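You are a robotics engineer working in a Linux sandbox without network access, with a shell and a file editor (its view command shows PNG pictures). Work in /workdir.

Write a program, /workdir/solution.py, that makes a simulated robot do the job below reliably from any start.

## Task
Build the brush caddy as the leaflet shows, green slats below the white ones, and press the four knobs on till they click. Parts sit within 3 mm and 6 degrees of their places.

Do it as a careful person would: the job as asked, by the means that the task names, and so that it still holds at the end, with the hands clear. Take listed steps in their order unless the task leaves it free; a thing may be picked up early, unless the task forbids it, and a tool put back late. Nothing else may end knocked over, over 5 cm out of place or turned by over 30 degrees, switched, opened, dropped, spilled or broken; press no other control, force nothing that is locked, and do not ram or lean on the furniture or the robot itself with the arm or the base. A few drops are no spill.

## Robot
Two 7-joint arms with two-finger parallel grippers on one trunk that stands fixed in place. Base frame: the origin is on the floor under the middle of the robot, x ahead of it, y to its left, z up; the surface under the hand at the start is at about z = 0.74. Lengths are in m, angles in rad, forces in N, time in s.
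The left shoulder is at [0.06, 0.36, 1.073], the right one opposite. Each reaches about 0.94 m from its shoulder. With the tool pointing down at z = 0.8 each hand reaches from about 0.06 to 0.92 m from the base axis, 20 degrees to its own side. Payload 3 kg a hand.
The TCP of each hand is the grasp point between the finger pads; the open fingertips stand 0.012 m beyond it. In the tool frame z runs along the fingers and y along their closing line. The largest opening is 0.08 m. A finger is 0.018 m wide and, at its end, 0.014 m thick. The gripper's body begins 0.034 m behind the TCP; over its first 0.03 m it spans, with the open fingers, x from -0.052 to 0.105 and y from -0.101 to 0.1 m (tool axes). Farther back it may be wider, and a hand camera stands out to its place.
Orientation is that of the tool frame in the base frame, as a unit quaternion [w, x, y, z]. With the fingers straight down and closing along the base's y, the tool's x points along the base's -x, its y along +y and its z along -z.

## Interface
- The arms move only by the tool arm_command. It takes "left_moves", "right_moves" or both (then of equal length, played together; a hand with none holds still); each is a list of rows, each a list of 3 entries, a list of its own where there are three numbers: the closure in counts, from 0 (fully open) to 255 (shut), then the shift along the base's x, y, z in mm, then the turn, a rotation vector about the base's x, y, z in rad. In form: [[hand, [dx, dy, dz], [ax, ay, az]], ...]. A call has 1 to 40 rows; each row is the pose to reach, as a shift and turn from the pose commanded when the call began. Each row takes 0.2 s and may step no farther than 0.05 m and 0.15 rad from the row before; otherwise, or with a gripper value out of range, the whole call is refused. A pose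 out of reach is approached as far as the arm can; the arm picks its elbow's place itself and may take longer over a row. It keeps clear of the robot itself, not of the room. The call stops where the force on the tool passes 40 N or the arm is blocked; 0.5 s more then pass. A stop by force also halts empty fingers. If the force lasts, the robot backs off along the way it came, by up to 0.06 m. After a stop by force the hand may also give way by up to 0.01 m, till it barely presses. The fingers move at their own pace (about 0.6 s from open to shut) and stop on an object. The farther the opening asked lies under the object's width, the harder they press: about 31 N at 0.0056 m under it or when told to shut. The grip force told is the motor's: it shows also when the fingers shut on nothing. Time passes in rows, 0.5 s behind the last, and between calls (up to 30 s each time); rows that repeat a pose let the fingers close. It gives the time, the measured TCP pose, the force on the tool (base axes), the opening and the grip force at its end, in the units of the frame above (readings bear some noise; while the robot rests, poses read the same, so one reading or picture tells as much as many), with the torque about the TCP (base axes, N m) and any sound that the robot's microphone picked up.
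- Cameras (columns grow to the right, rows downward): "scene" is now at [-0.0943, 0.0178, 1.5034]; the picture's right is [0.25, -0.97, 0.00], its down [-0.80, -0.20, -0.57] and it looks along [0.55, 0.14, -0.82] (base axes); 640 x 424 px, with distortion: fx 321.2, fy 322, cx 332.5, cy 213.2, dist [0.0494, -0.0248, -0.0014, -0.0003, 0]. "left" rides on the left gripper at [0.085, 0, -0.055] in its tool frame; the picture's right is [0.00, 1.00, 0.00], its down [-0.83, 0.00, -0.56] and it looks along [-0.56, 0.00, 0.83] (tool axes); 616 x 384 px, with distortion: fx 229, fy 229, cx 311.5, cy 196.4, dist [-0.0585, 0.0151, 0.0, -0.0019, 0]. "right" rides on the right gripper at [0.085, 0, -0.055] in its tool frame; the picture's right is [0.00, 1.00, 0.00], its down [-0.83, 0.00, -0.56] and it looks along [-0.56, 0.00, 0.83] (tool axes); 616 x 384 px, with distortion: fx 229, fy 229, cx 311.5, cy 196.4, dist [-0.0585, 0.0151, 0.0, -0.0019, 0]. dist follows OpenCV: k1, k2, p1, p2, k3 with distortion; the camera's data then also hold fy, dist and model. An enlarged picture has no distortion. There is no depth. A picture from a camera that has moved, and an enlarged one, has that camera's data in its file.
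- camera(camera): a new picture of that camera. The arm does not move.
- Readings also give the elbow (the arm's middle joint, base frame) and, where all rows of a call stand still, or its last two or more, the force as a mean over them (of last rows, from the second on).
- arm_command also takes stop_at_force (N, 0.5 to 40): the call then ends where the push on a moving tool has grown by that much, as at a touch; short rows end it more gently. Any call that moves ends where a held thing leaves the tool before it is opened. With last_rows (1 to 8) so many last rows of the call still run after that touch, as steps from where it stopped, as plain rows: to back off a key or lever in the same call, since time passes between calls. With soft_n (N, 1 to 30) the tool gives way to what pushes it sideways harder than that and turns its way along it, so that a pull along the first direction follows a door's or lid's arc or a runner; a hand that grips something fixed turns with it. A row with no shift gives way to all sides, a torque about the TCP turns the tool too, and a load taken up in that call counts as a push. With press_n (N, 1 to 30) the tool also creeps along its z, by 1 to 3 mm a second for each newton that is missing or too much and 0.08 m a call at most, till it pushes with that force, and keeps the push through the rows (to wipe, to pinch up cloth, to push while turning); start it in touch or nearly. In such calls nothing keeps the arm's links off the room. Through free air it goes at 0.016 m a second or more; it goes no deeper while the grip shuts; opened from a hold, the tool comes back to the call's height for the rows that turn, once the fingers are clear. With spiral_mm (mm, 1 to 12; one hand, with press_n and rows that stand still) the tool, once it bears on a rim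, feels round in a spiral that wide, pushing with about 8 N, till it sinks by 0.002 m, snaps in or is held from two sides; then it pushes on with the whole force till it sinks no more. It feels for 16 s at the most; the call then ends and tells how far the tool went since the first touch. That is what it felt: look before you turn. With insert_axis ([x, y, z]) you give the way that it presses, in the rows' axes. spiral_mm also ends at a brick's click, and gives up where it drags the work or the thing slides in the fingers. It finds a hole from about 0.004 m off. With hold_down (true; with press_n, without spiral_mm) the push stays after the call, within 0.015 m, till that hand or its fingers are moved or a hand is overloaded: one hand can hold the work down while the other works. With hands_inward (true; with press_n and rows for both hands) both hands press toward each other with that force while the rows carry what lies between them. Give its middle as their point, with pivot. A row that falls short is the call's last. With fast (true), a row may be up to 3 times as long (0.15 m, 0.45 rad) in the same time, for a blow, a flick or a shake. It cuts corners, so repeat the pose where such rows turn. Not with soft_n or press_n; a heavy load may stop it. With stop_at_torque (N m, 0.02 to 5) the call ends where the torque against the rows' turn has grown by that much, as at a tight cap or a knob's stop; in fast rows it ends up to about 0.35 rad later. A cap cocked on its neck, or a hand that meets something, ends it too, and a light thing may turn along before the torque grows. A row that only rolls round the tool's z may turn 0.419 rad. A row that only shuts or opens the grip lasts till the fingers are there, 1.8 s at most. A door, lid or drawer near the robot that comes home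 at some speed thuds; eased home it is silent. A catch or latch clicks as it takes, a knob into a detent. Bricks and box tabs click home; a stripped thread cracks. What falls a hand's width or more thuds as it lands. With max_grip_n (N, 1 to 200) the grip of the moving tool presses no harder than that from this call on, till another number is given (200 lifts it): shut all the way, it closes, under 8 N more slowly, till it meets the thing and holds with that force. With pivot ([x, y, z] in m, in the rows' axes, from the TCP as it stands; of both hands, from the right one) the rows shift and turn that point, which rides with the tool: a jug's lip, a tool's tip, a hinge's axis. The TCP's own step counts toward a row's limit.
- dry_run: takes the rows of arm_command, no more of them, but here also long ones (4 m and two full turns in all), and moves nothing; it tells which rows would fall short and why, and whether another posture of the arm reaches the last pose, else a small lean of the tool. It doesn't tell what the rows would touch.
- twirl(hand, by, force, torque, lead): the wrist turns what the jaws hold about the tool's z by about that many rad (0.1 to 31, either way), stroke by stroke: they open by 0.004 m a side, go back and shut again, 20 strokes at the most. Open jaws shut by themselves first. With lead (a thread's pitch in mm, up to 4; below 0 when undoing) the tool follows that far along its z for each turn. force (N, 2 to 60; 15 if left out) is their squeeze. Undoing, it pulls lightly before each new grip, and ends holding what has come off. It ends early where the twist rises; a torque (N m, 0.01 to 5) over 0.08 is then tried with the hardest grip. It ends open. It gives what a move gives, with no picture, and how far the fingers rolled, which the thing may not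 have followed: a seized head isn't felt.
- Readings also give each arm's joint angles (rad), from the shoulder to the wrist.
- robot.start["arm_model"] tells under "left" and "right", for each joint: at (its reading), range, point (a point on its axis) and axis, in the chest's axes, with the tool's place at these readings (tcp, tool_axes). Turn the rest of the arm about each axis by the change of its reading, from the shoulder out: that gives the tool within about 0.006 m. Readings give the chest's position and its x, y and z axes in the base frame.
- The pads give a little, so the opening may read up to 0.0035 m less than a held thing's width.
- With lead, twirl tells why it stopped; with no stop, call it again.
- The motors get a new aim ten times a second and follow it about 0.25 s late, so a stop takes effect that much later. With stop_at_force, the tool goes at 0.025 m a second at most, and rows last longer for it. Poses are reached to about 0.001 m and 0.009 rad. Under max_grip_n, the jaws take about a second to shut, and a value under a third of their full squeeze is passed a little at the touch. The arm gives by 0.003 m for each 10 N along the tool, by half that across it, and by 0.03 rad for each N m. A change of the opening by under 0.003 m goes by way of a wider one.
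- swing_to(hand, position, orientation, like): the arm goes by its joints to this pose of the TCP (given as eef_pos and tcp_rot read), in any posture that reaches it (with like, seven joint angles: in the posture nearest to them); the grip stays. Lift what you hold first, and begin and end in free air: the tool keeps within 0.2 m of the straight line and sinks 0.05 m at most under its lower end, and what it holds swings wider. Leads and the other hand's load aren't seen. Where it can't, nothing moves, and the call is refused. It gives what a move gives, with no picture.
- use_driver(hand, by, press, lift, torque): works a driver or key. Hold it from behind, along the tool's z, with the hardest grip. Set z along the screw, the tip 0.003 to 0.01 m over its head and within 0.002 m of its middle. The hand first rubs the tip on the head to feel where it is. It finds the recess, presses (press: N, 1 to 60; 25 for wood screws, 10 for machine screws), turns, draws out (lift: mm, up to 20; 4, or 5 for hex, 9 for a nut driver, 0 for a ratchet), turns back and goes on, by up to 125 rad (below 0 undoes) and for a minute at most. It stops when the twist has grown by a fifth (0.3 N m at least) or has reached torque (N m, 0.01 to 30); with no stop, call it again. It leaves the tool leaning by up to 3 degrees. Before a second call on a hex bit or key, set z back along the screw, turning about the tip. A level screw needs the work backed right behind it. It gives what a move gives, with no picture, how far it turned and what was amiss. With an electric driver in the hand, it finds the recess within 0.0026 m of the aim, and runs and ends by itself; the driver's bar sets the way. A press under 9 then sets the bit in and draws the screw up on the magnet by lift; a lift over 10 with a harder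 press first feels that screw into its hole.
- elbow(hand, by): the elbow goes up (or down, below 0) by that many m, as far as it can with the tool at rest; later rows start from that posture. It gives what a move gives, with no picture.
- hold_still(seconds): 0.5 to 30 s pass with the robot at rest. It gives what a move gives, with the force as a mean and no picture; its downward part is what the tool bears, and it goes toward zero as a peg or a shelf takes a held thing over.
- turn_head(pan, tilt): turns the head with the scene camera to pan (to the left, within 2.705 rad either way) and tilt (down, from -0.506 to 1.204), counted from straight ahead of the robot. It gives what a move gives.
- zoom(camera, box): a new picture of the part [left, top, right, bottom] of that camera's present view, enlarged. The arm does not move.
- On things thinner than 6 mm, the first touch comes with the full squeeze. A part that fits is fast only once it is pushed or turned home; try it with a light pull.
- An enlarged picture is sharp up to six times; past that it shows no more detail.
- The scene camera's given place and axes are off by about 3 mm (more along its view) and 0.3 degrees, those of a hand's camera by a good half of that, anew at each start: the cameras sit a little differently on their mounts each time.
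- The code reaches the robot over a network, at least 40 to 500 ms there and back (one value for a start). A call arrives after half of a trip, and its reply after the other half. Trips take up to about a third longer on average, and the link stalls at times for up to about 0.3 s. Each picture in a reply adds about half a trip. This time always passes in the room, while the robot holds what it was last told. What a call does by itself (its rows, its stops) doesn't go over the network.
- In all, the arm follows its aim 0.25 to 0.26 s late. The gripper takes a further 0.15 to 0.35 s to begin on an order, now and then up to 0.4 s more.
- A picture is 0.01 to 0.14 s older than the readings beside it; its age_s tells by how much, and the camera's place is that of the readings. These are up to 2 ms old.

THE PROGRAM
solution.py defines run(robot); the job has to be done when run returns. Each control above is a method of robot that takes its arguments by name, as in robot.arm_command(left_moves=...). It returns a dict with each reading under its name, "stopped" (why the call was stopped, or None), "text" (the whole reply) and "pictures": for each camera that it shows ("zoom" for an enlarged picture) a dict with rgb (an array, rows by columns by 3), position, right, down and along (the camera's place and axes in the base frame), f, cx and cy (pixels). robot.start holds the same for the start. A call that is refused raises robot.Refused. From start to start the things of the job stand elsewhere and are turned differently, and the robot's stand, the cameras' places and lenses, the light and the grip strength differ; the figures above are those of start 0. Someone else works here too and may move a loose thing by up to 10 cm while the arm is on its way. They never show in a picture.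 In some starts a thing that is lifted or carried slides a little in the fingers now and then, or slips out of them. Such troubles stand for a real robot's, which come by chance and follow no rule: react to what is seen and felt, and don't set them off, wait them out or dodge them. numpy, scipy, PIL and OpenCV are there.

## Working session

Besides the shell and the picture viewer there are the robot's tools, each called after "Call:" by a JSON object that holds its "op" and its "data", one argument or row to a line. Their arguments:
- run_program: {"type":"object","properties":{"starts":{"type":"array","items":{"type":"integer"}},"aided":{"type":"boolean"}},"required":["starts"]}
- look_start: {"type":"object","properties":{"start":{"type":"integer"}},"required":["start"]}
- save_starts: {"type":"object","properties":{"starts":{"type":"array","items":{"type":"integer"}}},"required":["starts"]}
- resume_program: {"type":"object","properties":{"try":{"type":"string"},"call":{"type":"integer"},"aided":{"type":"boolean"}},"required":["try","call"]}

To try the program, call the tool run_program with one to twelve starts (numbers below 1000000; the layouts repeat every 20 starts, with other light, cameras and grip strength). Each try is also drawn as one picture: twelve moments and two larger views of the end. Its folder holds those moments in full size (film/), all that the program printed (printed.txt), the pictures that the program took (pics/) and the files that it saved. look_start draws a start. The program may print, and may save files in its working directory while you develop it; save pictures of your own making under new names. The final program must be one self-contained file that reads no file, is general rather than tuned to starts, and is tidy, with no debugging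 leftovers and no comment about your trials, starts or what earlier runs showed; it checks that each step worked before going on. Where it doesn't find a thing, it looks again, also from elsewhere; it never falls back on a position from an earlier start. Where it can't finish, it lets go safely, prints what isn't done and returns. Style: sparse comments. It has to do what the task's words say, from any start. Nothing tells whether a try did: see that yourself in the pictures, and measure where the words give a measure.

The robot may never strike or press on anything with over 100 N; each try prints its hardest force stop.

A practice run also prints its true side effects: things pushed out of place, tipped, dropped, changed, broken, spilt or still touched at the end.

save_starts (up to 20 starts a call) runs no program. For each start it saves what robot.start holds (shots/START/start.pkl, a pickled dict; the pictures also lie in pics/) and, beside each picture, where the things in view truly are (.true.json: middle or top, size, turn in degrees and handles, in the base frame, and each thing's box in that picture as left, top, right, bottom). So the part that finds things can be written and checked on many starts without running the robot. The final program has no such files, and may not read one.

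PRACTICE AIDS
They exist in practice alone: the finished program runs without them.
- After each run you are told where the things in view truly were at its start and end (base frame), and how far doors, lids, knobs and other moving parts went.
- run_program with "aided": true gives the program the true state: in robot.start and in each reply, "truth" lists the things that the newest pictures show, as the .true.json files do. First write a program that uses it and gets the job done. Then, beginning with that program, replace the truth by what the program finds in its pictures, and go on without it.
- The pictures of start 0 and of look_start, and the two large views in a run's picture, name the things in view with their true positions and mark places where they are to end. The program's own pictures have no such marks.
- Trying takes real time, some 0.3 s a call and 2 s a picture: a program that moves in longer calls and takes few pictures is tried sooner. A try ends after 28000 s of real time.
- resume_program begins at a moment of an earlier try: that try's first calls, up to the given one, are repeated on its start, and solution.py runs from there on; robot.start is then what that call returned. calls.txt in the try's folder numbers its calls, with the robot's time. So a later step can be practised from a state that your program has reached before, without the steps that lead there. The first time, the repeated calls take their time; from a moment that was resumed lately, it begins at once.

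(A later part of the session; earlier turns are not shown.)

```bash
cd /workdir; cat src/10_geo* src/20_models* src/30_view*
```

```text
"""Builds the brush caddy: posts, green slats, white slats, handle board, rails, knobs."""
import collections
import contextlib
import functools
import itertools

import cv2
import numpy as np
from scipy import ndimage
from scipy.linalg import eigh
from scipy.sparse.csgraph import dijkstra
from scipy.spatial.transform import Rotation

MM = 1e-3
DEG = np.pi / 180
TABLE = 0.74
HANDS = ("left", "right")
OTHER = {"left": "right", "right": "left"}
SIDE = {"left": 1, "right": -1}
X, Y, Z = np.eye(3)
DOWN = np.diag([-1.0, 1.0, -1.0])
CORNERS = np.array(list(itertools.product((-1, 1), repeat=3)), float)


# ---------------------------------------------------------------- geometry

def rot(vector):
    return Rotation.from_rotvec(np.reshape(vector, (-1, 3))).as_matrix().reshape(np.shape(vector) + (3,))


def rotvec(R):
    return Rotation.from_matrix(R).as_rotvec()


def frame(p=(0, 0, 0), R=np.eye(3)):
    p, R = np.asarray(p, float), np.asarray(R, float)
    T = np.zeros(np.broadcast_shapes(p.shape[:-1], R.shape[:-2]) + (4, 4))
    T[..., :3, :3], T[..., :3, 3], T[..., 3, 3] = R, p, 1
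    return T


def turn(axis, degrees):
    return frame(R=rot(axis * degrees * DEG))


def nudge(d):
    """Frame for a small shift and turn (x, y, z, rx, ry, rz)."""
    d = np.asarray(d, float)
    return frame(d[..., :3], rot(d[..., 3:]))


def shifted(T, d):
    return frame(d) @ T


inv = np.linalg.inv


def apply(T, P):
    return P @ np.swapaxes(T[..., :3, :3], -1, -2) + T[..., None, :3, 3]


def unit(v):
    return v / (np.linalg.norm(v, axis=-1, keepdims=True) + 1e-12)


def ramp(v, low, high):
    return np.clip((v - low) / (high - low), 0, 1)


def apart(A, B):
    """Distance and angle between two frames."""
    return np.linalg.norm(A[:3, 3] - B[:3, 3]), np.linalg.norm(rotvec(A[:3, :3].T @ B[:3, :3]))


class Boxes:
    """Oriented boxes: frames (..., n, 4, 4) and half sizes (n, 3)."""

    def __init__(self, frames, half):
        self.frames, self.half = frames, half

    @staticmethod
    def spans(*spans):
        s = np.array(spans, float).reshape(-1, 3, 2) * MM
        return Boxes(frame(s.mean(2)), np.abs(s[..., 1] - s[..., 0]) / 2)

    @staticmethod
    def join(many):
        many = [Boxes.spans(), *many]
        return Boxes(np.concatenate([b.frames for b in many]), np.concatenate([b.half for b in many]))

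    def at(self, T):
        return Boxes(T[..., None, :, :] @ self.frames, self.half)

    def grown(self, by):
        return Boxes(self.frames, self.half + by)

    def corners(self):
        return apply(self.frames, CORNERS * self.half[:, None])

    def lowest(self):
        return (self.frames[..., 2, 3] - (np.abs(self.frames[..., 2, :3]) * self.half).sum(-1)).min(-1)

    def local(self, P):
        return (P - self.frames[:, None, :3, 3]) @ self.frames[:, :3, :3]

    def contain(self, P):
        return (np.abs(self.local(P)) < self.half[:, None]).all(2).any(0)

    def distance(self, P):
        out = np.maximum(np.abs(self.local(P)) - self.half[:, None], 0)
        return np.linalg.norm(out, axis=2).min(0, initial=1.0)

    def hide(self, P, eye, beyond=False):
        """Which points have a box between them and the eye, or else behind them."""
        if not len(P):
            return np.zeros(0, bool)
        middle = P.mean(0)
        ray = eye - middle
        centre = self.frames[:, :3, 3] - middle
        along = np.clip(centre @ ray / (ray @ ray), 0, 1)
        near = np.linalg.norm(centre - along[:, None] * ray, axis=1) < (
            np.linalg.norm(self.half, axis=1) + np.linalg.norm(P - middle, axis=1).max())
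        some = self if beyond else Boxes(self.frames[near], self.half[near])
        a = some.local(P)
        d = (some.local(eye[None]) - a) * (-1 if beyond else 1)
        d = np.where(np.abs(d) < 1e-9, 1e-9, d)
        t0, t1 = (-some.half[:, None] - a) / d, (some.half[:, None] - a) / d
        enter, leave = np.minimum(t0, t1).max(2), np.maximum(t0, t1).min(2)
        return ((enter < leave) & (leave > 0) & (enter < 1)).any(0)

    def gap(self, other, cap=0.03):
        """Lower bound on the distance to the other boxes, one value per leading pose."""
        lead = self.frames.shape[:-3]
        A, B = self.frames.reshape(-1, len(self.half), 4, 4), other.frames
        if len(A) > 500:
            return np.concatenate([Boxes(A[k:k + 500], self.half).gap(other, cap) for k in range(0, len(A), 500)]).reshape(lead)
        reach_a = (np.abs(A[..., :3, :3]) @ self.half[:, :, None])[..., 0]
        reach_b = (np.abs(B[:, :3, :3]) @ other.half[:, :, None])[..., 0] + cap
        close = True
        for k in range(3):
            close = close & (np.abs(A[:, :, None, k, 3] - B[:, k, 3]) < reach_a[:, :, None, k] + reach_b[:, k])
        n, i, j = np.nonzero(close)
        Ra = A[n, i, :3, :3]
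        C = np.swapaxes(Ra, 1, 2) @ B[j, :3, :3]
        t = np.einsum("nij,ni->nj", Ra, B[j, :3, 3] - A[n, i, :3, 3])
        a, b, M = self.half[i], other.half[j], np.abs(C)
        sep = np.maximum((np.abs(t) - a - np.einsum("nij,nj->ni", M, b)).max(1),
                         (np.abs(np.einsum("nij,ni->nj", C, t)) - b - np.einsum("nij,ni->nj", M, a)).max(1))
        for u, v in itertools.product(range(3), repeat=2):
            u1, u2, v1, v2 = (u + 1) % 3, (u + 2) % 3, (v + 1) % 3, (v + 2) % 3
            size = np.sqrt(np.maximum(1 - C[:, u, v] ** 2, 0))
            s = (np.abs(t[:, u2] * C[:, u1, v] - t[:, u1] * C[:, u2, v]) - a[:, u1] * M[:, u2, v]
                 - a[:, u2] * M[:, u1, v] - b[:, v1] * M[:, u, v2] - b[:, v2] * M[:, u, v1])
            sep = np.maximum(sep, np.where(size > 0.05, s / np.maximum(size, 0.05), -1))
        out = np.full(len(A), float(cap))
        np.minimum.at(out, n, sep)
        return out.reshape(lead)


# ---------------------------------------------------------------- models (sizes in mm)

def mirror(axes, *spans):
    spans = [tuple(s) for s in spans]
    for axis in axes:
        k = "xyz".index(axis) * 2
        spans += [s[:k] + (-s[k + 1], -s[k]) + s[k + 2:] for s in spans]
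    return spans


class Shape:
    """A union of boxes with sampled edges and faces. Fillers stand for rounded bits and carry no samples."""

    def __init__(self, name, solid, filler=(), hull=None, step=2.0, same=(), rests=(), cuts=(11,)):
        self.name = name
        self.solid = solid if isinstance(solid, Boxes) else Boxes.spans(*solid)
        self.body = Boxes.join([self.solid, Boxes.spans(*filler)])
        self.hull = self.section = Boxes.spans(*hull) if hull else self.body
        self.same = np.array([np.eye(4), *same])
        self.tips = self.body.corners().reshape(-1, 3)
        self.middle = (self.tips.max(0) + self.tips.min(0)) / 2
        self.foot = np.array([0, 0, self.tips[:, 2].min()])
        self.radius = np.linalg.norm(self.tips - self.middle, axis=1).max()
        self.rests = [(self.resting(T), cut * MM) for T, cut in zip((np.eye(4), *rests), cuts)]
        self.sample(step * MM)

    def resting(self, T):
        return shifted(T, -Z * apply(T, self.tips)[:, 2].min())

    def sample(self, step):
        edges, faces = [], []
        eps = 0.05 * MM
        for T, half in zip(self.solid.frames, self.solid.half):
            axes, centre = T[:3, :3].T, T[:3, 3]

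            def marks(k, pitch):
                n = max(1, round(2 * half[k] / pitch))
                return ((np.arange(n) + 0.5) / n * 2 - 1) * half[k]

            for k, su, sv in itertools.product(range(3), (-1, 1), (-1, 1)):
                u, v = (k + 1) % 3, (k + 2) % 3
                a, b = axes[u] * su, axes[v] * sv
                pitch = step * np.clip(np.sqrt(half[k] / (6 * step)), 0.6, 2.5)
                P = centre + a * half[u] + b * half[v] + marks(k, pitch)[:, None] * axes[k]
                free = ~np.any([self.body.contain(P + eps * d) for d in (a + b, a - b, b - a)], 0)
                edges += [(p, axes[k], a, b) for p in P[free]]
            for k, s in itertools.product(range(3), (-1, 1)):
                u, v = (k + 1) % 3, (k + 2) % 3
                grid = np.array(list(itertools.product(marks(u, 3 * step), marks(v, 3 * step))))
                P = centre + s * half[k] * axes[k] + grid @ axes[[u, v]]
                area = 4 * half[u] * half[v] / len(P)
                faces += [(p, s * axes[k] * area) for p in P[~self.body.contain(P + eps * s * axes[k])]]
        self.edges, self.faces = np.array(edges), np.array(faces)

    def edges_from(self, eye):
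        """Visible edge points with their direction and outward side, and which are on the outline."""
        P, D, A, B = self.edges.transpose(1, 0, 2)
        look = unit(eye - P)
        fa, fb = (A * look).sum(1), (B * look).sum(1)
        keep = (np.maximum(fa, fb) > 0.05) & (np.abs((D * look).sum(1)) < 0.97)
        keep[keep] = ~self.body.hide((P + 0.05 * MM * (A + B))[keep], eye)
        out = unit(np.cross(D, look))
        out *= np.sign((out * (A + B)).sum(1))[:, None]
        outline = np.minimum(fa, fb) < 0
        outline[keep] &= ~self.body.hide((P + 1.5 * MM * out)[keep], eye, beyond=True)
        return P[keep], D[keep], out[keep], outline[keep]

    def faces_from(self, eye):
        """Visible surface points, their normals and the area that each stands for."""
        P, N = self.faces.transpose(1, 0, 2)
        area = (N * unit(eye - P)).sum(1)
        keep = area > 0
        keep[keep] = ~self.body.hide((P + 0.05 * MM * unit(N))[keep], eye)
        return P[keep], unit(N[keep]), area[keep]


def circle(radius, height, n=48):
    a = np.arange(n) * 2 * np.pi / n
    return np.column_stack([radius * np.cos(a), radius * np.sin(a), np.full(n, height)]) * MM


class Lathe(Shape):
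    """A round, bulging part of rings (radius, height), with a bore in its underside."""

    def __init__(self, name, rings, bore):
        r, z = np.transpose(rings)
        core, full = ([(-w, w, -w, w, z[0], z[-1])] for w in (0.7 * r.max(), r.max()))
        super().__init__(name, core, hull=full, step=1.5, same=[turn(Z, a) for a in range(15, 360, 15)])
        self.rings, self.bore = np.concatenate([circle(*ring) for ring in rings]), circle(bore, z[0], 24)

    def edges_from(self, eye):
        look = unit(eye)
        u = unit(np.cross(look, [0.6, 0.5, 0.1]))
        flat = (self.rings - eye) @ np.column_stack([u, np.cross(look, u)]) / ((eye - self.rings) @ look)[:, None]
        loops = [self.rings[cv2.convexHull((flat / MM).astype(np.float32), returnPoints=False)[:, 0]]]
        loops += [self.bore] * int(unit(eye - self.foot)[2] < -0.3)
        parts = []
        for loop in loops:
            P, D = (loop + np.roll(loop, 1, 0)) / 2, unit(loop - np.roll(loop, 1, 0))
            out = unit(np.cross(D, eye - P))
            side = np.sign((out * (P - loop.mean(0))).sum(1, keepdims=True)) * (-1 if loop is self.bore else 1)
            parts.append((P, D, out * side, np.ones(len(P), bool)))
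        return tuple(map(np.concatenate, zip(*parts)))


def slat(name, body, end):
    return Shape(name, [(-body, body, -6, 6, -17.4, 17.4), *mirror("x", (body, end, -3.1, 3.1, -19.4, 19.4))],
                 filler=mirror("xz", (body + 2, end - 2, -1.3, 1.3, 19.4, 21)),
                 hull=[(-body, body, -6, 6, -17.4, 17.4), *mirror("x", (body, end, -3.1, 3.1, -21, 21))],
                 same=FLIPS, rests=[turn(X, 90)], cuts=(33, 11))


FLIPS = [turn(X, 180), turn(Y, 180), turn(Z, 180)]
PEG_X, PEG_Y, DECK, POST_TOP = 92, 58, 12, 97
FLOOR = Shape("floor", mirror("y", (-107, 107, 7, 73, 0, DECK)) + mirror("x", (31, 107, -7, 7, 0, DECK))
              + mirror("xy", (PEG_X - 5, PEG_X + 5, PEG_Y - 5, PEG_Y + 5, DECK, 107.5)),
              filler=mirror("xy", (PEG_X - 3, PEG_X + 3, PEG_Y - 3, PEG_Y + 3, 107.5, 118)),
              hull=[(-107, 107, -73, 73, 0, DECK)]
              + mirror("xy", (PEG_X - 5, PEG_X + 5, PEG_Y - 5, PEG_Y + 5, DECK, 118)),
              step=2.5, same=[turn(Z, 180)])
POST = Shape("post", [(*s, -42.5, 42.5) for s in (
    (-15, -5.8, -15, 15), (-5.8, 15, -15, -5.8), (-5.8, -3.7, 5.8, 15), (5.8, 15, -5.8, -3.7),
    (-3.7, 5.8, 5.8, 8), (5.8, 8, -3.7, 8), (3.7, 15, 8, 15), (8, 15, 3.7, 8))],
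    hull=[(-15, 15, -15, 15, -42.5, 42.5)], same=[turn(unit(X + Y), 180)], rests=[turn(X, 90), turn(Y, 90)],
    cuts=(80, 28, 28))
LONG = slat("long slat", 76, 82.7)
SHORT = slat("short slat", 42, 48.6)
HANDLE = Shape("handle board", [(-84.5, 84.5, -6, 6, 12, 95), (-30, 30, -6, 6, 0, 12), (-65, 65, -6, 6, 95, 110.5),
                                (-40, 40, -6, 6, 135.5, 152), *mirror("x", (43, 65, -6, 6, 110.5, 127))],
               filler=mirror("x", (40, 62, -6, 6, 127, 146), (30, 43, -6, 6, 110.5, 135.5)),
               hull=[(-84.5, 84.5, -6, 6, 12, 95), (-30, 30, -6, 6, 0, 12), (-65, 65, -6, 6, 95, 110.5),
                     (-62, 62, -6, 6, 135.5, 152), *mirror("x", (34, 65, -6, 6, 110.5, 135.5))],
               step=2.5, same=[turn(Z, 180)], rests=[turn(X, 90)], cuts=(80, 11))
RAIL = Shape("top rail", [(-52, 52, -15, 15, -6, 6), *mirror("x", (64, 73, -15, 15, -6, 6)),
                          *mirror("xy", (52, 64, 6, 15, -6, 6))],
             hull=[(-73, 73, -15, 15, -6, 6)], same=FLIPS, rests=[turn(X, 90)], cuts=(11, 28))
KNOB = Lathe("knob", [(9, -9), (12, -3), (12, 3), (9.7, 8), (6, 11)], 3.3)
RACK = Shape("rack", [(-88, 88, -29.5, 29.5, 0, 7), *mirror("x", (76, 88, -29.5, 29.5, 7, 19), (30, 62, -29.5, 29.5, 7, 19)),
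                      (-16, 16, -29.5, 29.5, 7, 19)], step=3, same=[turn(Z, 180)])
RACK.section = Boxes.spans((-88, 88, -29.5, 29.5, 0, 19))
HOLDER = Shape("holder", [*mirror("y", (-69.5, 69.5, 7, 21.5, 0, 17)), *mirror("x", (31, 69.5, -7, 7, 0, 17))],
               step=3, same=[turn(Z, 180)])
LEAFLET = Shape("leaflet", Boxes.spans((0, 2, -211, 211, 0, 303)).at(turn(Y, 30)), step=6)
LEAFLET.section = Boxes.spans((5, 115, -211, 211, 0, 20))
LEAFLET.hull = Boxes.join([Boxes.spans((-2, 90, -211, 211, 0, 308)).at(turn(Y, 30)),
                           Boxes.spans((90, 210, -211, 211, 0, 150))])

WRIST = Boxes.spans((-21, 21, -102, 102, -52, -34), (-26, 26, -104, 104, -75, -52), (-32, 32, -104, 104, -110, -75),
                    (-52, -27, -17, 17, -80, -43), (-45, 45, -45, 45, -300, -108), (-43, 43, -95, 95, -152, -108))
LENS = Boxes.spans((74, 110, -14, 14, -82, -48), (28, 78, -6, 6, -98, -68))
CAMERA = frame([0.085, 0, -0.055], np.array([[0, 1, 0], [-0.8264, 0, -0.5631], [-0.5631, 0, 0.8264]]).T)


def fingers(opening):
    w = opening / 2 / MM
    return Boxes.spans(*mirror("y", (-9, 9, w, w + 14, -7, 9), (-7, 7, w, w + 14, 9, 12),
                               (-10, 10, w + 4, w + 20, -16, -7), (-10.5, 10.5, w + 10, w + 25, -34, -16)))


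def gripper(opening):
    return Boxes.join([WRIST, LENS, fingers(opening)])


class Thing:
    fit = 1.0

    def __init__(self, shape, colour, T):
        self.shape, self.colour, self.T = shape, colour, T

    def hull(self):
        return self.shape.hull.at(self.T)

    def centre(self):
        return apply(self.T, self.shape.middle[None])[0]

    def __str__(self):
        return f"{self.colour} {self.shape.name}" if self.shape in (LONG, SHORT) else self.shape.name


def hulls(things, without=()):
    return Boxes.join([t.hull() for t in things if t not in without])


# ---------------------------------------------------------------- pictures

def lookup(image, uv):
    """Bilinear samples of an image at pixel positions (..., 2)."""
    flat = np.ascontiguousarray(uv, np.float32).reshape(-1, 2)
    padded = np.pad(flat, ((0, -len(flat) % 1024 or 1024), (0, 0))).reshape(-1, 1024, 2)
    out = cv2.remap(image, padded, None, cv2.INTER_LINEAR, borderMode=cv2.BORDER_REPLICATE)
    return out.reshape((-1,) + image.shape[2:])[:len(flat)].reshape(uv.shape[:-1] + image.shape[2:])


class View:
    """An undistorted picture with its camera, a map for each colour and what of the robot is in the way."""

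    def __init__(self, picture, camera, mounts, screen):
        self.camera, self.mounts, self.screen = camera, mounts, screen
        axes = np.column_stack([picture[k] for k in ("right", "down", "along")])
        self.told = frame(picture["position"], Rotation.from_matrix(axes).as_matrix())
        self.f, self.c = picture["f"], np.array([picture["cx"], picture["cy"]])
        self.image = cv2.GaussianBlur(picture["rgb"].astype(np.float32), (0, 0), 0.7)
        self.size = np.array(self.image.shape[1::-1])
        self.colours = self.classify()

    @property
    def T(self):
        return self.told @ self.mounts[self.camera]

    def classify(self):
        some = self.image[::4, ::4].reshape(-1, 3) + 1
        grey = some[(some.min(1) > 0.72 * some.max(1)) & (some.max(1) > 30) & (some.max(1) < 150)]
        cast = np.median(grey / grey.mean(1, keepdims=True), 0) if len(grey) > 300 else np.ones(3)
        r, g, b = cv2.split((self.image / cast).astype(np.float32))

        def tint(excess, level, low, high):
            strongest = cv2.dilate(excess, np.ones((5, 5), np.uint8))
            return ramp(excess / (level + 15), low, high) * ramp(excess / np.maximum(strongest, 1), 0.25, 0.55)

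        green = tint(g - np.maximum(r, b), g, 0.06, 0.14)
        wood = tint(r - b, r, 0.15, 0.25) * ramp((r - g) / (r + 15), 0.02, 0.06)
        light = (r + g + b) / 3
        small = cv2.resize(light, None, fx=0.25, fy=0.25, interpolation=cv2.INTER_AREA)
        span = int(np.clip(0.07 * self.f / max(self.told[2, 3] - TABLE, 0.1) / 4, 7, 60)) | 1
        ground = cv2.morphologyEx(small, cv2.MORPH_OPEN, np.ones((span, span), np.uint8))
        ground = cv2.resize(cv2.blur(ground, (3, 3)), light.shape[::-1])
        tinted = ramp(np.maximum(g - np.maximum(r, b) - 0.06 * g, r - b - 0.16 * r), 0, 12)
        white = (1 - tinted) * ramp(light - ground, 30, 60) * ramp(light, 85, 115) * tint(light - ground, 0, 0, 1)
        card = cv2.morphologyEx(np.clip(ramp(light, 90, 120) + green + wood, 0, 1), cv2.MORPH_CLOSE, np.ones((5, 5), np.uint8))
        return dict(green=green, wood=wood, white=white, card=card, shade=np.clip(1 - green - wood, 0, 1),
                    bare=np.clip(1 - green - wood - white, 0, 1))

    def project(self, P):
        T = self.T
        Q = (P - T[:3, 3]) @ T[:3, :3]
        depth = np.maximum(Q[..., 2], 1e-3)
        return self.c + self.f * Q[..., :2] / depth[..., None], depth

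    def within(self, uv, border=2):
        return ((uv > border) & (uv < self.size - 1 - border)).all(-1)

    def shows(self, P, others):
        keep = self.within(self.project(P)[0])
        keep[keep] = ~Boxes.join([self.screen, others]).hide(P[keep], self.T[:3, 3])
        return keep

    def eye(self, thing):
        return apply(inv(thing.T), self.T[None, :3, 3])[0]

    def edges(self, thing, others):
        P, D, out, outline = thing.shape.edges_from(self.eye(thing))
        R = thing.T[:3, :3].T
        P, D, out = apply(thing.T, P), D @ R, out @ R
        keep = self.shows(P + 0.3 * MM * out, others)
        return P[keep], D[keep], out[keep], outline[keep]

    def faces(self, thing, others):
        P, N, area = thing.shape.faces_from(self.eye(thing))
        P = apply(thing.T, P)
        if thing.colour == "white":  # its shaded sides are as grey as the table
            area = area * (0.15 + 0.85 * ramp(N @ thing.T[2, :3], 0, 0.7))
        keep = self.shows(P, others)
        return P[keep], area[keep]

    def normals(self, P, D, out):
        uv, depth = self.project(P)
        along = unit(self.project(P + D * MM)[0] - uv)
        normal = along[:, ::-1] * [1, -1]
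        normal *= np.sign(((self.project(P + out * MM)[0] - uv) * normal).sum(1, keepdims=True))
        return uv, depth, along, normal

    def match(self, thing, others, reach):
        """For each visible edge point: how far outward the picture's edge lies, and how clear it is."""
        P, D, out, outline = self.edges(thing, others)
        if not len(P):
            return None
        uv, depth, along, normal = self.normals(P, D, out)
        scale = self.f / depth
        spread = np.maximum(reach * scale, 1.0)[:, None]
        n = int(min(2 * spread.max(), 40)) + 4
        steps = np.arange(-n, n + 1.0)
        line = uv[:, None] + steps[:, None] * normal[:, None]
        colour = sum(lookup(self.image, line + k * along[:, None]) for k in (-1.5, 0, 1.5)) / 3
        own = lookup(self.colours[thing.colour], line)
        slope = np.linalg.norm(colour[:, 4:-2] - colour[:, 2:-4], axis=2)
        level = colour[:, 3:-3].mean(2) + 40
        inner, outer = own[:, :-6], own[:, 6:]
        if thing.colour == "white":
            inner = np.maximum(inner, 0.5 * (colour[:, :-6].mean(2) > colour[:, 6:].mean(2)))
        fitting = np.where(outline[:, None], (0.1 + inner) * (1.3 - outer), 0.1 + 0.5 * np.minimum(inner, outer))
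        left, here, right = slope[:, :-2], slope[:, 1:-1], slope[:, 2:]
        clear = (ramp(slope / level, 0.02, 0.5) ** 0.5 * fitting)[:, 1:-1] * ((here >= left) & (here > right))
        steps = steps[4:-4]
        best = (clear * np.exp(-0.5 * (steps / spread) ** 2) * (np.abs(steps) < 2.5 * spread)).argmax(1)
        pick = np.arange(len(P)), best
        bend = np.minimum(left[pick] - 2 * here[pick] + right[pick], -1e-6)
        offset = steps[best] + np.clip(0.5 * (left[pick] - right[pick]) / bend, -0.5, 0.5)
        T = self.T
        pull = np.column_stack([normal, -((uv - self.c) * normal).sum(1) / self.f]) @ T[:3, :3].T
        return dict(P=P, pull=pull, miss=offset / scale, clear=np.minimum(clear[pick], 1) * (best > 0),
                    pixel=1 / scale, outline=outline)


# ---------------------------------------------------------------- fitting models to pictures

FLAT = (0, 1, 5)
WIDE, TIGHT = (4, 2.5, 1.5, 0.8, 0.5), (1.2, 0.8, 0.5)


def nearest(views, P):
    """The few views that show a point best."""
    showing = [v for v in views if v.within(v.project(P)[0], 10)]
    return sorted(showing, key=lambda v: np.linalg.norm(v.told[:3, 3] - P) / v.f)[:6]


def lever(m, origin, axes):
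    """Change of each edge's miss with a shift and turn about the origin, in the given axes."""
    return np.hstack([m["pull"] @ axes, np.cross(m["P"] - origin, m["pull"]) @ axes])


def trust(m, reach):
    noise = 0.25 * MM + 0.4 * m["pixel"]
    width = np.maximum(reach, 1.2 * noise)
    return m["clear"] * np.where(m["outline"], 1, 0.4) / (1 + (m["miss"] / width) ** 2) ** 2 / noise ** 2


def matches(views, group, things, reach):
    for thing in group:
        others = hulls(things, [thing]) if len(group) == 1 else Boxes.join(
            [t.shape.body.at(t.T) if t in group else t.hull() for t in things if t is not thing])
        for view in views:
            m = view.match(thing, others, reach)
            if m:
                yield view, m


def refine(views, group, things, axes, loose, reaches=WIDE):
    """Moves the group as one body onto the pictures' edges. loose: how far it may be off along each of the axes."""
    origin, total = group[0].centre(), np.zeros(6)
    prior = np.diag(1 / np.maximum(loose, 1e-6) ** 2)
    for reach in np.array(reaches) * MM:
        found = [m for _, m in matches(views, group, things, reach)]
        if not found:
            return
        m = {k: np.concatenate([f[k] for f in found]) for k in found[0]}
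        J, miss, step = lever(m, origin, axes), m["miss"], np.zeros(6)
        for share in (1.5, 1, 0.7, 0.5):
            w = trust(dict(m, miss=miss - J @ step), reach * share) / 4
            step = np.linalg.solve(J.T * w @ J + prior, J.T @ (w * miss) - prior @ total)
        total += step
        basis = frame(origin, axes)
        for thing in group:
            thing.T = basis @ nudge(step) @ inv(basis) @ thing.T
        origin = origin + axes @ step[:3]


def hits(m, slack):
    return (np.abs(m["miss"]) < slack + 0.6 * m["pixel"]) * ramp(m["clear"], 0.03, 0.15)


def agreement(views, thing, things, slack=0.5 * MM):
    """Share of the thing's expected edges that is seen."""
    seen = np.concatenate([[0], *(hits(m, slack) for _, m in matches(views, [thing], things, slack))])
    return seen.mean()


def best_fit(views, thing, things, axes, loose, tries):
    """Fits from each (pose, reaches, handicap) and keeps the fit that agrees best with the pictures; tells how well."""
    fits = []
    for T, reaches, handicap in tries:
        thing.T = T
        refine(views, [thing], things, axes, loose, reaches)
        share = agreement(views, thing, things)
        fits.append((share - handicap, share, thing.T))
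    _, share, thing.T = max(fits, key=lambda fit: fit[0])
    return share


def support(views, group, things, axes, free, slack=0.7 * MM):
    """Share of the expected edges that is seen, in the worst-supported direction, and share of the right colour."""
    found = [m for _, m in matches(views, group, things, slack)]
    if not found:
        return 0.0, 0.0
    m = {k: np.concatenate([f[k] for f in found]) for k in found[0]}
    J = lever(m, group[0].centre(), axes)[:, free]
    J = J / np.where(np.array(free) > 2, group[0].shape.radius, 1)
    w = np.where(m["outline"], 1, 0.3)
    edges = eigh(J.T * (w * hits(m, slack)) @ J, J.T * w @ J + 0.3 * np.eye(len(free)), eigvals_only=True)[0]
    good = total = 1e-12
    for thing, view in itertools.product(group, views):
        P, area = view.faces(thing, hulls(things, [thing]))
        own, grey = (lookup(view.colours[c], view.project(P)[0]) for c in (thing.colour, "shade"))
        good += area @ np.maximum(own, 0.55 * grey * (thing.colour == "white"))  # in a shadow white looks grey
        total += area.sum()
    return edges, good / (total + 20 * MM ** 2)


def calibrate(views, floor, things, mounts):
    """Corrects how the cameras sit on their mounts, from views of the caddy's floor."""
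    names = sorted({v.camera for v in views})
    loose = np.r_[0.02, 0.02, 1e-4, 1e-5, 1e-5, 0.1, np.tile([0.002, 0.002, 0.005, 0.004, 0.004, 0.004], len(names))]
    prior, total = np.diag(1 / loose ** 2), np.zeros(len(loose))
    for reach in np.array([5, 4, 3, 2, 1.5, 1.2, 1, 0.8, 0.6, 0.5]) * MM:
        H, b = prior.copy(), -prior @ total
        for view, m in matches(views, [floor], things, reach):
            J = np.zeros((len(m["P"]), len(loose)))
            k = 6 + 6 * names.index(view.camera)
            J[:, :6] = lever(m, floor.T[:3, 3], floor.T[:3, :3])
            J[:, k:k + 6] = -lever(m, view.T[:3, 3], view.T[:3, :3])
            w = trust(m, reach) / 4
            H += J.T * w @ J
            b += J.T @ (w * m["miss"])
        step = np.linalg.solve(H, b)
        total += step
        floor.T = floor.T @ nudge(step[:6])
        for name, d in zip(names, step[6:].reshape(-1, 6)):
            mounts[name] = mounts[name] @ nudge(d)
```

```bash
cd /workdir; cat src/40_find* src/45_hunt*
```

```text
# ---------------------------------------------------------------- finding things

CELL = 2 * MM
ORIGIN, CELLS = np.array([0.14, -0.72]), (480, 720)


class Scan:
    """What a set of views tells about level slices of the room over the table."""

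    def __init__(self, views):
        self.views, self.slices, self.known = views, {}, []
        self.open = [self.unscreened(v) for v in views]

    def explain(self, known):
        self.slices, self.known = {}, list(known)

    @staticmethod
    def unscreened(view):
        w, h = view.size
        uv = np.stack(np.meshgrid(np.arange(2, w, 4), np.arange(2, h, 4)), -1)
        rays = np.dstack([(uv - view.c) / view.f, np.ones(uv.shape[:2])])
        hidden = view.screen.hide(apply(view.T, rays.reshape(-1, 3) * 0.4), view.T[:3, 3])
        return cv2.resize(cv2.erode((~hidden).reshape(uv.shape[:2]).astype(np.float32), None), (w, h))

    def slice(self, colour, height):
        """How surely each cell at that height is filled with that colour."""
        if (colour, height) not in self.slices:
            least, total, count = np.ones(CELLS, np.float32), 0, 0
            for view, clear in zip(self.views, self.open):
                K = np.array([[view.f, 0, view.c[0]], [0, view.f, view.c[1]], [0, 0, 1]])
                plane = np.array([[0, CELL, ORIGIN[0]], [CELL, 0, ORIGIN[1]], [0, 0, TABLE + height], [0, 0, 1]])
                H = K @ inv(view.T)[:3] @ plane
                clear = clear.copy()
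                for box in hulls([t for t in self.known if t.colour in (colour, "card")]).corners():
                    outline = np.clip(view.project(box)[0], -2e4, 2e4).round().astype(np.int32)
                    cv2.fillConvexPoly(clear, cv2.convexHull(outline), 0)
                maps = cv2.merge([view.colours[colour], view.colours["bare"], clear])
                own, bare, seen = cv2.split(cv2.warpPerspective(maps, H, CELLS[::-1], flags=cv2.INTER_LINEAR | cv2.WARP_INVERSE_MAP))
                seen *= H[2, 0] * np.arange(CELLS[1]) + H[2, 1] * np.arange(CELLS[0])[:, None] + H[2, 2] > 0.05
                least = np.minimum(least, 1 - seen * (1 - own) * (0.3 + 0.6 * bare))
                total, count = total + seen * own, count + seen
            self.slices[colour, height] = least * total / (count + 0.2)
        return self.slices[colour, height]

    def guesses(self, shape, colour, rest, height, taken, many):
        """The likeliest poses of a shape at rest, by its cross-section at that height."""
        filled = self.slice(colour, height)
        middle = shape.section.at(rest).corners().reshape(-1, 3)
        rest = shifted(rest, -(middle.min(0) + middle.max(0)) / 2 * [1, 1, 0])
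        section = shape.section.at(rest)
        reach = np.linalg.norm(section.corners()[..., :2], axis=2).max()
        n = int(reach / CELL) + 6
        grid = np.stack(np.meshgrid(*[np.arange(-n, n + 1) * CELL] * 2, height, indexing="ij"), -1).reshape(-1, 3)
        inside = section.contain(grid).reshape(2 * n + 1, -1).astype(np.float32)
        ring = cv2.dilate(inside, cv2.getStructuringElement(cv2.MORPH_ELLIPSE, (9, 9))) - inside
        kernel = inside / inside.sum() - 0.8 * ring / ring.sum()
        span = 180 if np.abs(inside - inside[::-1, ::-1]).sum() < 0.1 * inside.sum() else 360
        best, yaws = np.full(CELLS, -1.0, np.float32), np.zeros(CELLS, np.float32)
        for yaw in np.arange(-90, span - 90, max(5 * MM / reach / DEG, 2.5)):
            turned = cv2.warpAffine(kernel, cv2.getRotationMatrix2D((n, n), yaw, 1), kernel.shape)
            score = cv2.filter2D(filled, -1, turned, borderType=cv2.BORDER_CONSTANT)
            yaws[score > best] = yaw
            best = np.maximum(best, score)
        cells = np.argwhere((best == ndimage.maximum_filter(best, 9)) & (best > 0.12))
        cells = cells[np.argsort(-best[tuple(cells.T)])]
        spots = np.column_stack([ORIGIN + cells * CELL, np.full(len(cells), TABLE)])
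        free = ~taken.contain(spots + Z * height)
        return [shifted(turn(Z, yaws[tuple(c)]) @ rest, p) for c, p in zip(cells[free][:many], spots[free])]

    def candidates(self, shape, colour, things, many):
        taken = Boxes.join([hulls([t for t in things if RACK not in (t.shape, shape) and t.shape is not HOLDER]), BASES])
        found = [T for rest, cut in shape.rests for T in self.guesses(shape, colour, rest, cut, taken, many)]
        if shape is HANDLE:
            found += self.guesses(HOLDER, colour, np.eye(4), 11 * MM, taken, many)
        return [Thing(shape, colour, T) for T in found]

    def traces(self, colour):
        """The places that have the most of a colour that the known things do not account for."""
        filled = cv2.blur(np.max([self.slice(colour, height * MM) for height in (11, 28, 45)], 0), (9, 9))
        cells = np.argwhere((filled == ndimage.maximum_filter(filled, 41)) & (filled > 0.25))
        return [np.r_[ORIGIN + c * CELL, TABLE] for c in cells[np.argsort(-filled[tuple(cells.T)])[:3]]]


def rack_of(thing, things):
    foot = np.array([[*thing.centre()[:2], TABLE + 5 * MM]])
    racks = [t for t in things if t.shape is RACK and t.shape.section.at(t.T).contain(foot)[0]]
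    return racks[0] if racks and thing.shape in (LONG, SHORT) and abs(thing.T[2, 2]) > 0.9 else None


def ground(thing, things):
    """Sets a thing down on the table, or in the rack or holder that it stands in."""
    low = apply(thing.T, thing.shape.tips)[:, 2].min()
    holders = [np.linalg.norm((t.T - thing.T)[:2, 3]) < 0.03 for t in things if t.shape is HOLDER]
    lift = 5 * MM if thing.shape is HANDLE and thing.T[2, 2] > 0.9 and all(holders) else 4 * MM if rack_of(thing, things) else 0
    thing.T = shifted(thing.T, Z * (TABLE + lift - low))


def settle_on(views, thing, things, reaches, loose=0.01, sink=0.0):
    """Fits a thing that rests on the table; tells how well the pictures bear it out."""
    free = (0, 1) if thing.shape is KNOB else FLAT
    refine(views, [thing], things, np.eye(3), np.array([loose, loose, sink, 0, 0, 0.2 * (5 in free)]), reaches)
    edges, colour = support(views, [thing], things, np.eye(3), free, max(reaches[-1], 0.7) * MM)
    return np.sqrt(max(edges, 0)) * colour


def clash(thing, things):
    nested = [t for t in things if {t.shape, thing.shape} in ({RACK, LONG}, {RACK, SHORT}, {HOLDER, HANDLE}, {FLOOR, HANDLE}, {FLOOR, KNOB})]
    cores = [t.shape.body.at(t.T) if t.shape in (POST, RAIL) else t.hull().grown(-3 * MM * (t.shape is KNOB))
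             for t in things if t not in (thing, *nested)]
    return thing.shape.body.at(thing.T).grown(-2 * MM * (thing.shape is KNOB)).gap(Boxes.join(cores)) < -4 * MM


def identify(views, wanted, known):
    """The wanted things (shape, colour, count) that the views show besides the known ones, the clearest first."""
    scan, things = Scan(views), list(known)
    left = {(shape, colour): count for shape, colour, count in wanted}
    stages = (FLOOR, HANDLE), (LONG, RAIL), (SHORT,), (RACK, POST), (KNOB,)
    for bar, stage in [(0.3, (LEAFLET,)), *itertools.product((0.64, 0.55, 0.45, 0.35), stages)]:
        scan.explain(things)
        rated = []
        for (shape, colour), count in left.items():
            for thing in scan.candidates(shape, colour, things, count + 3) if count and shape in stage else ():
                ground(thing, things)
                if not clash(thing, things):
                    reaches = (15, 10, 6, 4, 2, 1.5) if shape in (LEAFLET, HANDLE) else (5, 3, 2, 1.5)
                    sink = 3 * MM if shape in (LONG, SHORT, LEAFLET) and thing.T[2, 2] > 0.9 else 0
                    thing.fit = settle_on(nearest(views, thing.centre()), thing, things, reaches, 0.02, sink)
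                    rated.append(thing)
        for thing in sorted(rated, key=lambda t: -t.fit):
            key = thing.shape, thing.colour
            ok = left[key] and thing.fit > bar and not clash(thing, things)
            DEBUG.append((thing, ok, clash(thing, things)))
            if ok:
                left[key] -= 1
                things.append(thing)
                if thing.shape is HANDLE and all(t.shape is not HOLDER for t in things):
                    things.append(Thing(HOLDER, "wood", shifted(thing.T, -5 * MM * Z)))
    for thing in things[len(known):]:
        if thing.shape in (LONG, SHORT):
            ground(thing, things)
    return things[len(known):]


DEBUG = []
PARTS = [(POST, "wood", 4), (LONG, "green", 2), (SHORT, "green", 2), (LONG, "white", 2), (SHORT, "white", 2),
         (HANDLE, "wood", 1), (RAIL, "green", 2), (KNOB, "white", 4)]
SETTING = [(LEAFLET, "card", 1), (FLOOR, "wood", 1), (RACK, "wood", 2)]
BASES = Boxes.spans(*mirror("y", (-100, 135, 260, 460, 700, 900), (-50, 135, 240, 480, 900, 1150)))


# ---------------------------------------------------------------- finding a part that lies anyhow

CUBE = Rotation.create_group("O").as_matrix()
RIMS = np.array([(a, b) for a, b in itertools.combinations(CORNERS, 2) if (a != b).sum() == 1])


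class Lines:
    """The straight edges, in some views, that border on a colour and that the known things do not account for."""
    BINS = 12

    def __init__(self, views, colour, things):
        self.views, self.things, self.lines, self.maps = views, things, [], []
        for view in views:
            found = cv2.createLineSegmentDetector().detect(view.image.mean(2).astype(np.uint8))[0]
            found = np.zeros((0, 2, 2)) if found is None else found.reshape(-1, 2, 2)
            P, D = map(np.concatenate, zip(*(view.edges(t, hulls(things, [t]))[:2] for t in things)))
            known = self.drawn(view, view.project(np.stack([P - 3 * MM * D, P + 3 * MM * D], 1))[0], 2)
            likely = cv2.dilate(view.colours[colour], np.ones((7, 7), np.uint8)) * Scan.unscreened(view)
            fresh = (self.cover(known, found) < 0.5) & (lookup(likely, found.mean(1)) > 0.3)
            self.lines.append(found[fresh])
            self.maps.append(self.drawn(view, found[fresh], 3))

    def slant(self, ends):
        d = ends[..., 1, :] - ends[..., 0, :]
        return np.arctan2(d[..., 1], d[..., 0]) / np.pi * self.BINS

    def drawn(self, view, ends, blur):
        """For each slant, a map of how near a line of that slant is."""
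        maps = np.ones((self.BINS, *view.size[::-1]), np.uint8)
        for k, blank in enumerate(maps):
            cv2.polylines(blank, ends[(self.slant(ends) - k + 1) % self.BINS < 2].round().astype(np.int32), False, 0)
            blank[:] = 255 * np.exp(-0.5 * (np.minimum(cv2.distanceTransform(blank, cv2.DIST_L2, 3), 99) / blur) ** 2)
        maps[:, [0, -1]] = maps[:, :, [0, -1]] = 0
        return maps

    def cover(self, maps, ends):
        share = np.linspace(0.1, 0.9, 5)[:, None]
        uv = np.clip(ends[..., :1, :] * (1 - share) + ends[..., 1:, :] * share, 0, np.array(maps.shape[:0:-1]) - 1).round().astype(int)
        return maps[self.slant(ends).round().astype(int)[..., None] % self.BINS, uv[..., 1], uv[..., 0]].mean(-1) / 255

    def rods(self, longest):
        """The best attested of these edges in space, as pairs of points."""
        heights = TABLE + np.array(list(itertools.product(np.arange(3, 190, 3) * MM, repeat=2)))
        taken, rated = hulls(self.things).grown(2 * MM), []
        for view, lines in zip(self.views, self.lines):
            eye = view.T[:3, 3]
            rays = np.dstack([(lines - view.c) / view.f, np.ones((len(lines), 2))]) @ view.T[:3, :3].T
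            for ray in rays[(rays[..., 2] < -0.2).all(1) & (np.linalg.norm(rays[:, 0] - rays[:, 1], axis=1) > 0.05)]:
                ends = eye + ((heights - eye[2]) / ray[:, 2])[..., None] * ray
                length = np.linalg.norm(ends[:, 0] - ends[:, 1], axis=1)
                score = sum(self.cover(maps, v.project(ends)[0]) for v, maps in zip(self.views, self.maps) if v is not view)
                k = np.argmax(score * (length < longest + 5 * MM))
                if ends[k, :, 2].max() > TABLE + 7 * MM and not taken.contain(ends[k].mean(0)[None])[0]:
                    rated.append((score[k] * np.sqrt(length[k]), ends[k]))
        return [ends for _, ends in sorted(rated, key=lambda r: -r[0])[:16]]

    def rate(self, blocks, half):
        """How much of a block's visible edges is borne out, at each of its poses."""
        ends = apply(blocks, (RIMS * half).reshape(-1, 3)).reshape(-1, len(RIMS), 2, 3)
        length, seen, due = np.abs(RIMS[:, 0] - RIMS[:, 1]) @ half, 0, 0
        for view, maps in zip(self.views, self.maps):
            eye = np.einsum("nij,ni->nj", blocks[:, :3, :3], view.T[:3, 3] - blocks[:, :3, 3])
            visible = (eye[:, None] * RIMS.mean(1) > half).any(2)
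            seen, due = seen + visible * self.cover(maps, view.project(ends)[0]) @ length, due + visible @ length
        return seen / due

    def poses(self, shape):
        """The likeliest poses of a shape that has one of its edges on one of these."""
        middle, half = shape.hull.frames[0], shape.hull.half[0]
        spins = rot(np.arange(0, 360, 10)[:, None] * DEG * X)
        local = []
        for R in CUBE[CUBE[:, 0].sum(1) > 0][::1 if shape is HANDLE else 2]:
            size = np.abs(R) @ half
            local += [(size[0], frame(R=spins) @ frame([x, *size[1:]], R)) for x in np.arange(-size[0], size[0], 4 * MM)]
        rated = []
        for a, b in self.rods(2 * half.max()):
            along, far = unit(b - a), np.linalg.norm(b - a)
            side = unit(np.cross(along, [0.3, 0.5, 0.8]))
            fitting = [T for size, T in local if abs(T[0, 0, 3]) < size - far / 2 + 4 * MM]
            blocks = frame((a + b) / 2, np.column_stack([along, side, np.cross(along, side)])) @ np.reshape(fitting, (-1, 4, 4))
            blocks = blocks[shape.hull.at(blocks @ inv(middle)).lowest() > TABLE - 4 * MM]
            score = self.rate(blocks, half)
            rated += [(score[k], blocks[k] @ inv(middle)) for k in np.argsort(-score)[:2]]
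        return [T for _, T in sorted(rated, key=lambda r: -r[0])[:10]]


def guises(shape):
    """The ways in which a shape can fill its main block."""
    if shape is POST:
        return [turn(Z, yaw) for yaw in range(0, 360, 90)]
    return [np.eye(4), shape.hull.frames[0] @ turn(Y, 180) @ inv(shape.hull.frames[0])][:1 + (shape is HANDLE)]


def balls(views, things):
    scan = Scan(views)
    scan.explain(things)
    return [T for height in np.arange(10, 140, 8) * MM
            for T in scan.guesses(KNOB, "white", frame(height * Z), height, hulls(things), 2)]


def laid_down(thing):
    """The nearest pose in which a part rests on the table."""
    ups = [(S @ inv(rest))[:3, 2] for rest, _ in thing.shape.rests for S in thing.shape.same]
    up = max((thing.T[:3, :3] @ u for u in ups), key=lambda u: u[2])
    basis = frame(thing.centre())
    T = basis @ frame(R=rot(unit(np.cross(up, Z)) * np.arccos(min(up[2], 1)))) @ inv(basis) @ thing.T
    return shifted(T, Z * (TABLE - apply(T, thing.shape.tips)[:, 2].min()))


def orient(views, knob, things):
    """Turns a knob's model so that its bore lies where the views show a dark spot, or else where none can see it."""
    turns = np.array([turn(Z, yaw) @ turn(Y, tilt) for tilt in range(0, 181, 5) for yaw in range(0, 360, 5)])
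    poses, darkness = shifted(turns, knob.T[:3, 3]), 0
    for view in views:
        inner, outer = (lookup(view.image.mean(2), view.project(apply(poses, circle(r, -9, 8)))[0]) for r in (1.5, 5.5))
        facing = turns[:, :3, 2] @ unit(knob.T[:3, 3] - view.T[:3, 3]) > 0.3
        darkness += facing * view.shows(knob.T[None, :3, 3], hulls(things, [knob])) * np.maximum(1 - inner.mean(1) / (outer.min(1) + 1), 0)
    if darkness.max() > 0.3:
        tries = [(poses[darkness.argmax()], (2, *TIGHT), 0)]
    else:
        tries = [(frame(knob.T[:3, 3]) @ turn(Z, yaw) @ turn(Y, 27), (2, *TIGHT), 0) for yaw in range(0, 360, 45)]
    tumbled = best_fit(views, knob, things, np.eye(3), np.array([0.003, 0.003, 0.003, 0.1, 0.1, 0.1]), tries)
    axis = knob.T[:3, 2]
    note("  orient", darkness.max(), tumbled, axis, knob.T[:3, 3] / MM)
    if darkness.max() < 0.3 and knob.T[2, 3] < TABLE + 10.5 * MM:
        knob.T = frame([*knob.T[:2, 3], TABLE] - KNOB.foot)
    else:
        level = unit(np.cross(Z, axis + 1e-6 * X))
        knob.T = frame(knob.T[:3, 3], np.column_stack([np.cross(level, axis), level, axis]))


def hunt(views, shape, colour, things):
    """A part in whatever pose, in a list that is empty if there is none."""
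    free, found = range(3 if shape is KNOB else 6), []
    loose = np.array([0.005, 0.005, 0.005, 0.15, 0.15, 0.15]) * (np.arange(6) < len(free))
    for start in balls(views, things) if shape is KNOB else Lines(views, colour, things).poses(shape):
        thing = Thing(shape, colour, start)
        best_fit(views, thing, things, np.eye(3), loose, [(start @ guise, WIDE, 0) for guise in guises(shape)])
        edges, share = support(views, [thing], things, np.eye(3), free)
        thing.fit = np.sqrt(max(edges, 0)) * share
        DEBUG.append((thing, start, edges, share, clash(thing, things)))
        if thing.fit > 0.45 and not clash(thing, things) and thing.hull().lowest() > TABLE - 3 * MM:
            found.append(thing)
    found = sorted(found, key=lambda t: -t.fit)[:1]
    for thing in found if shape is not KNOB else ():
        flat = Thing(shape, colour, laid_down(thing))
        far, angle = apart(flat.T, thing.T)
        if far < 4 * MM and angle < 10 * DEG and settle_on(views, flat, things, (2, *TIGHT)) > thing.fit - 0.12:
            thing.T = flat.T
        thing.T = shifted(thing.T, Z * max(TABLE - thing.hull().lowest(), 0))
    return found
```

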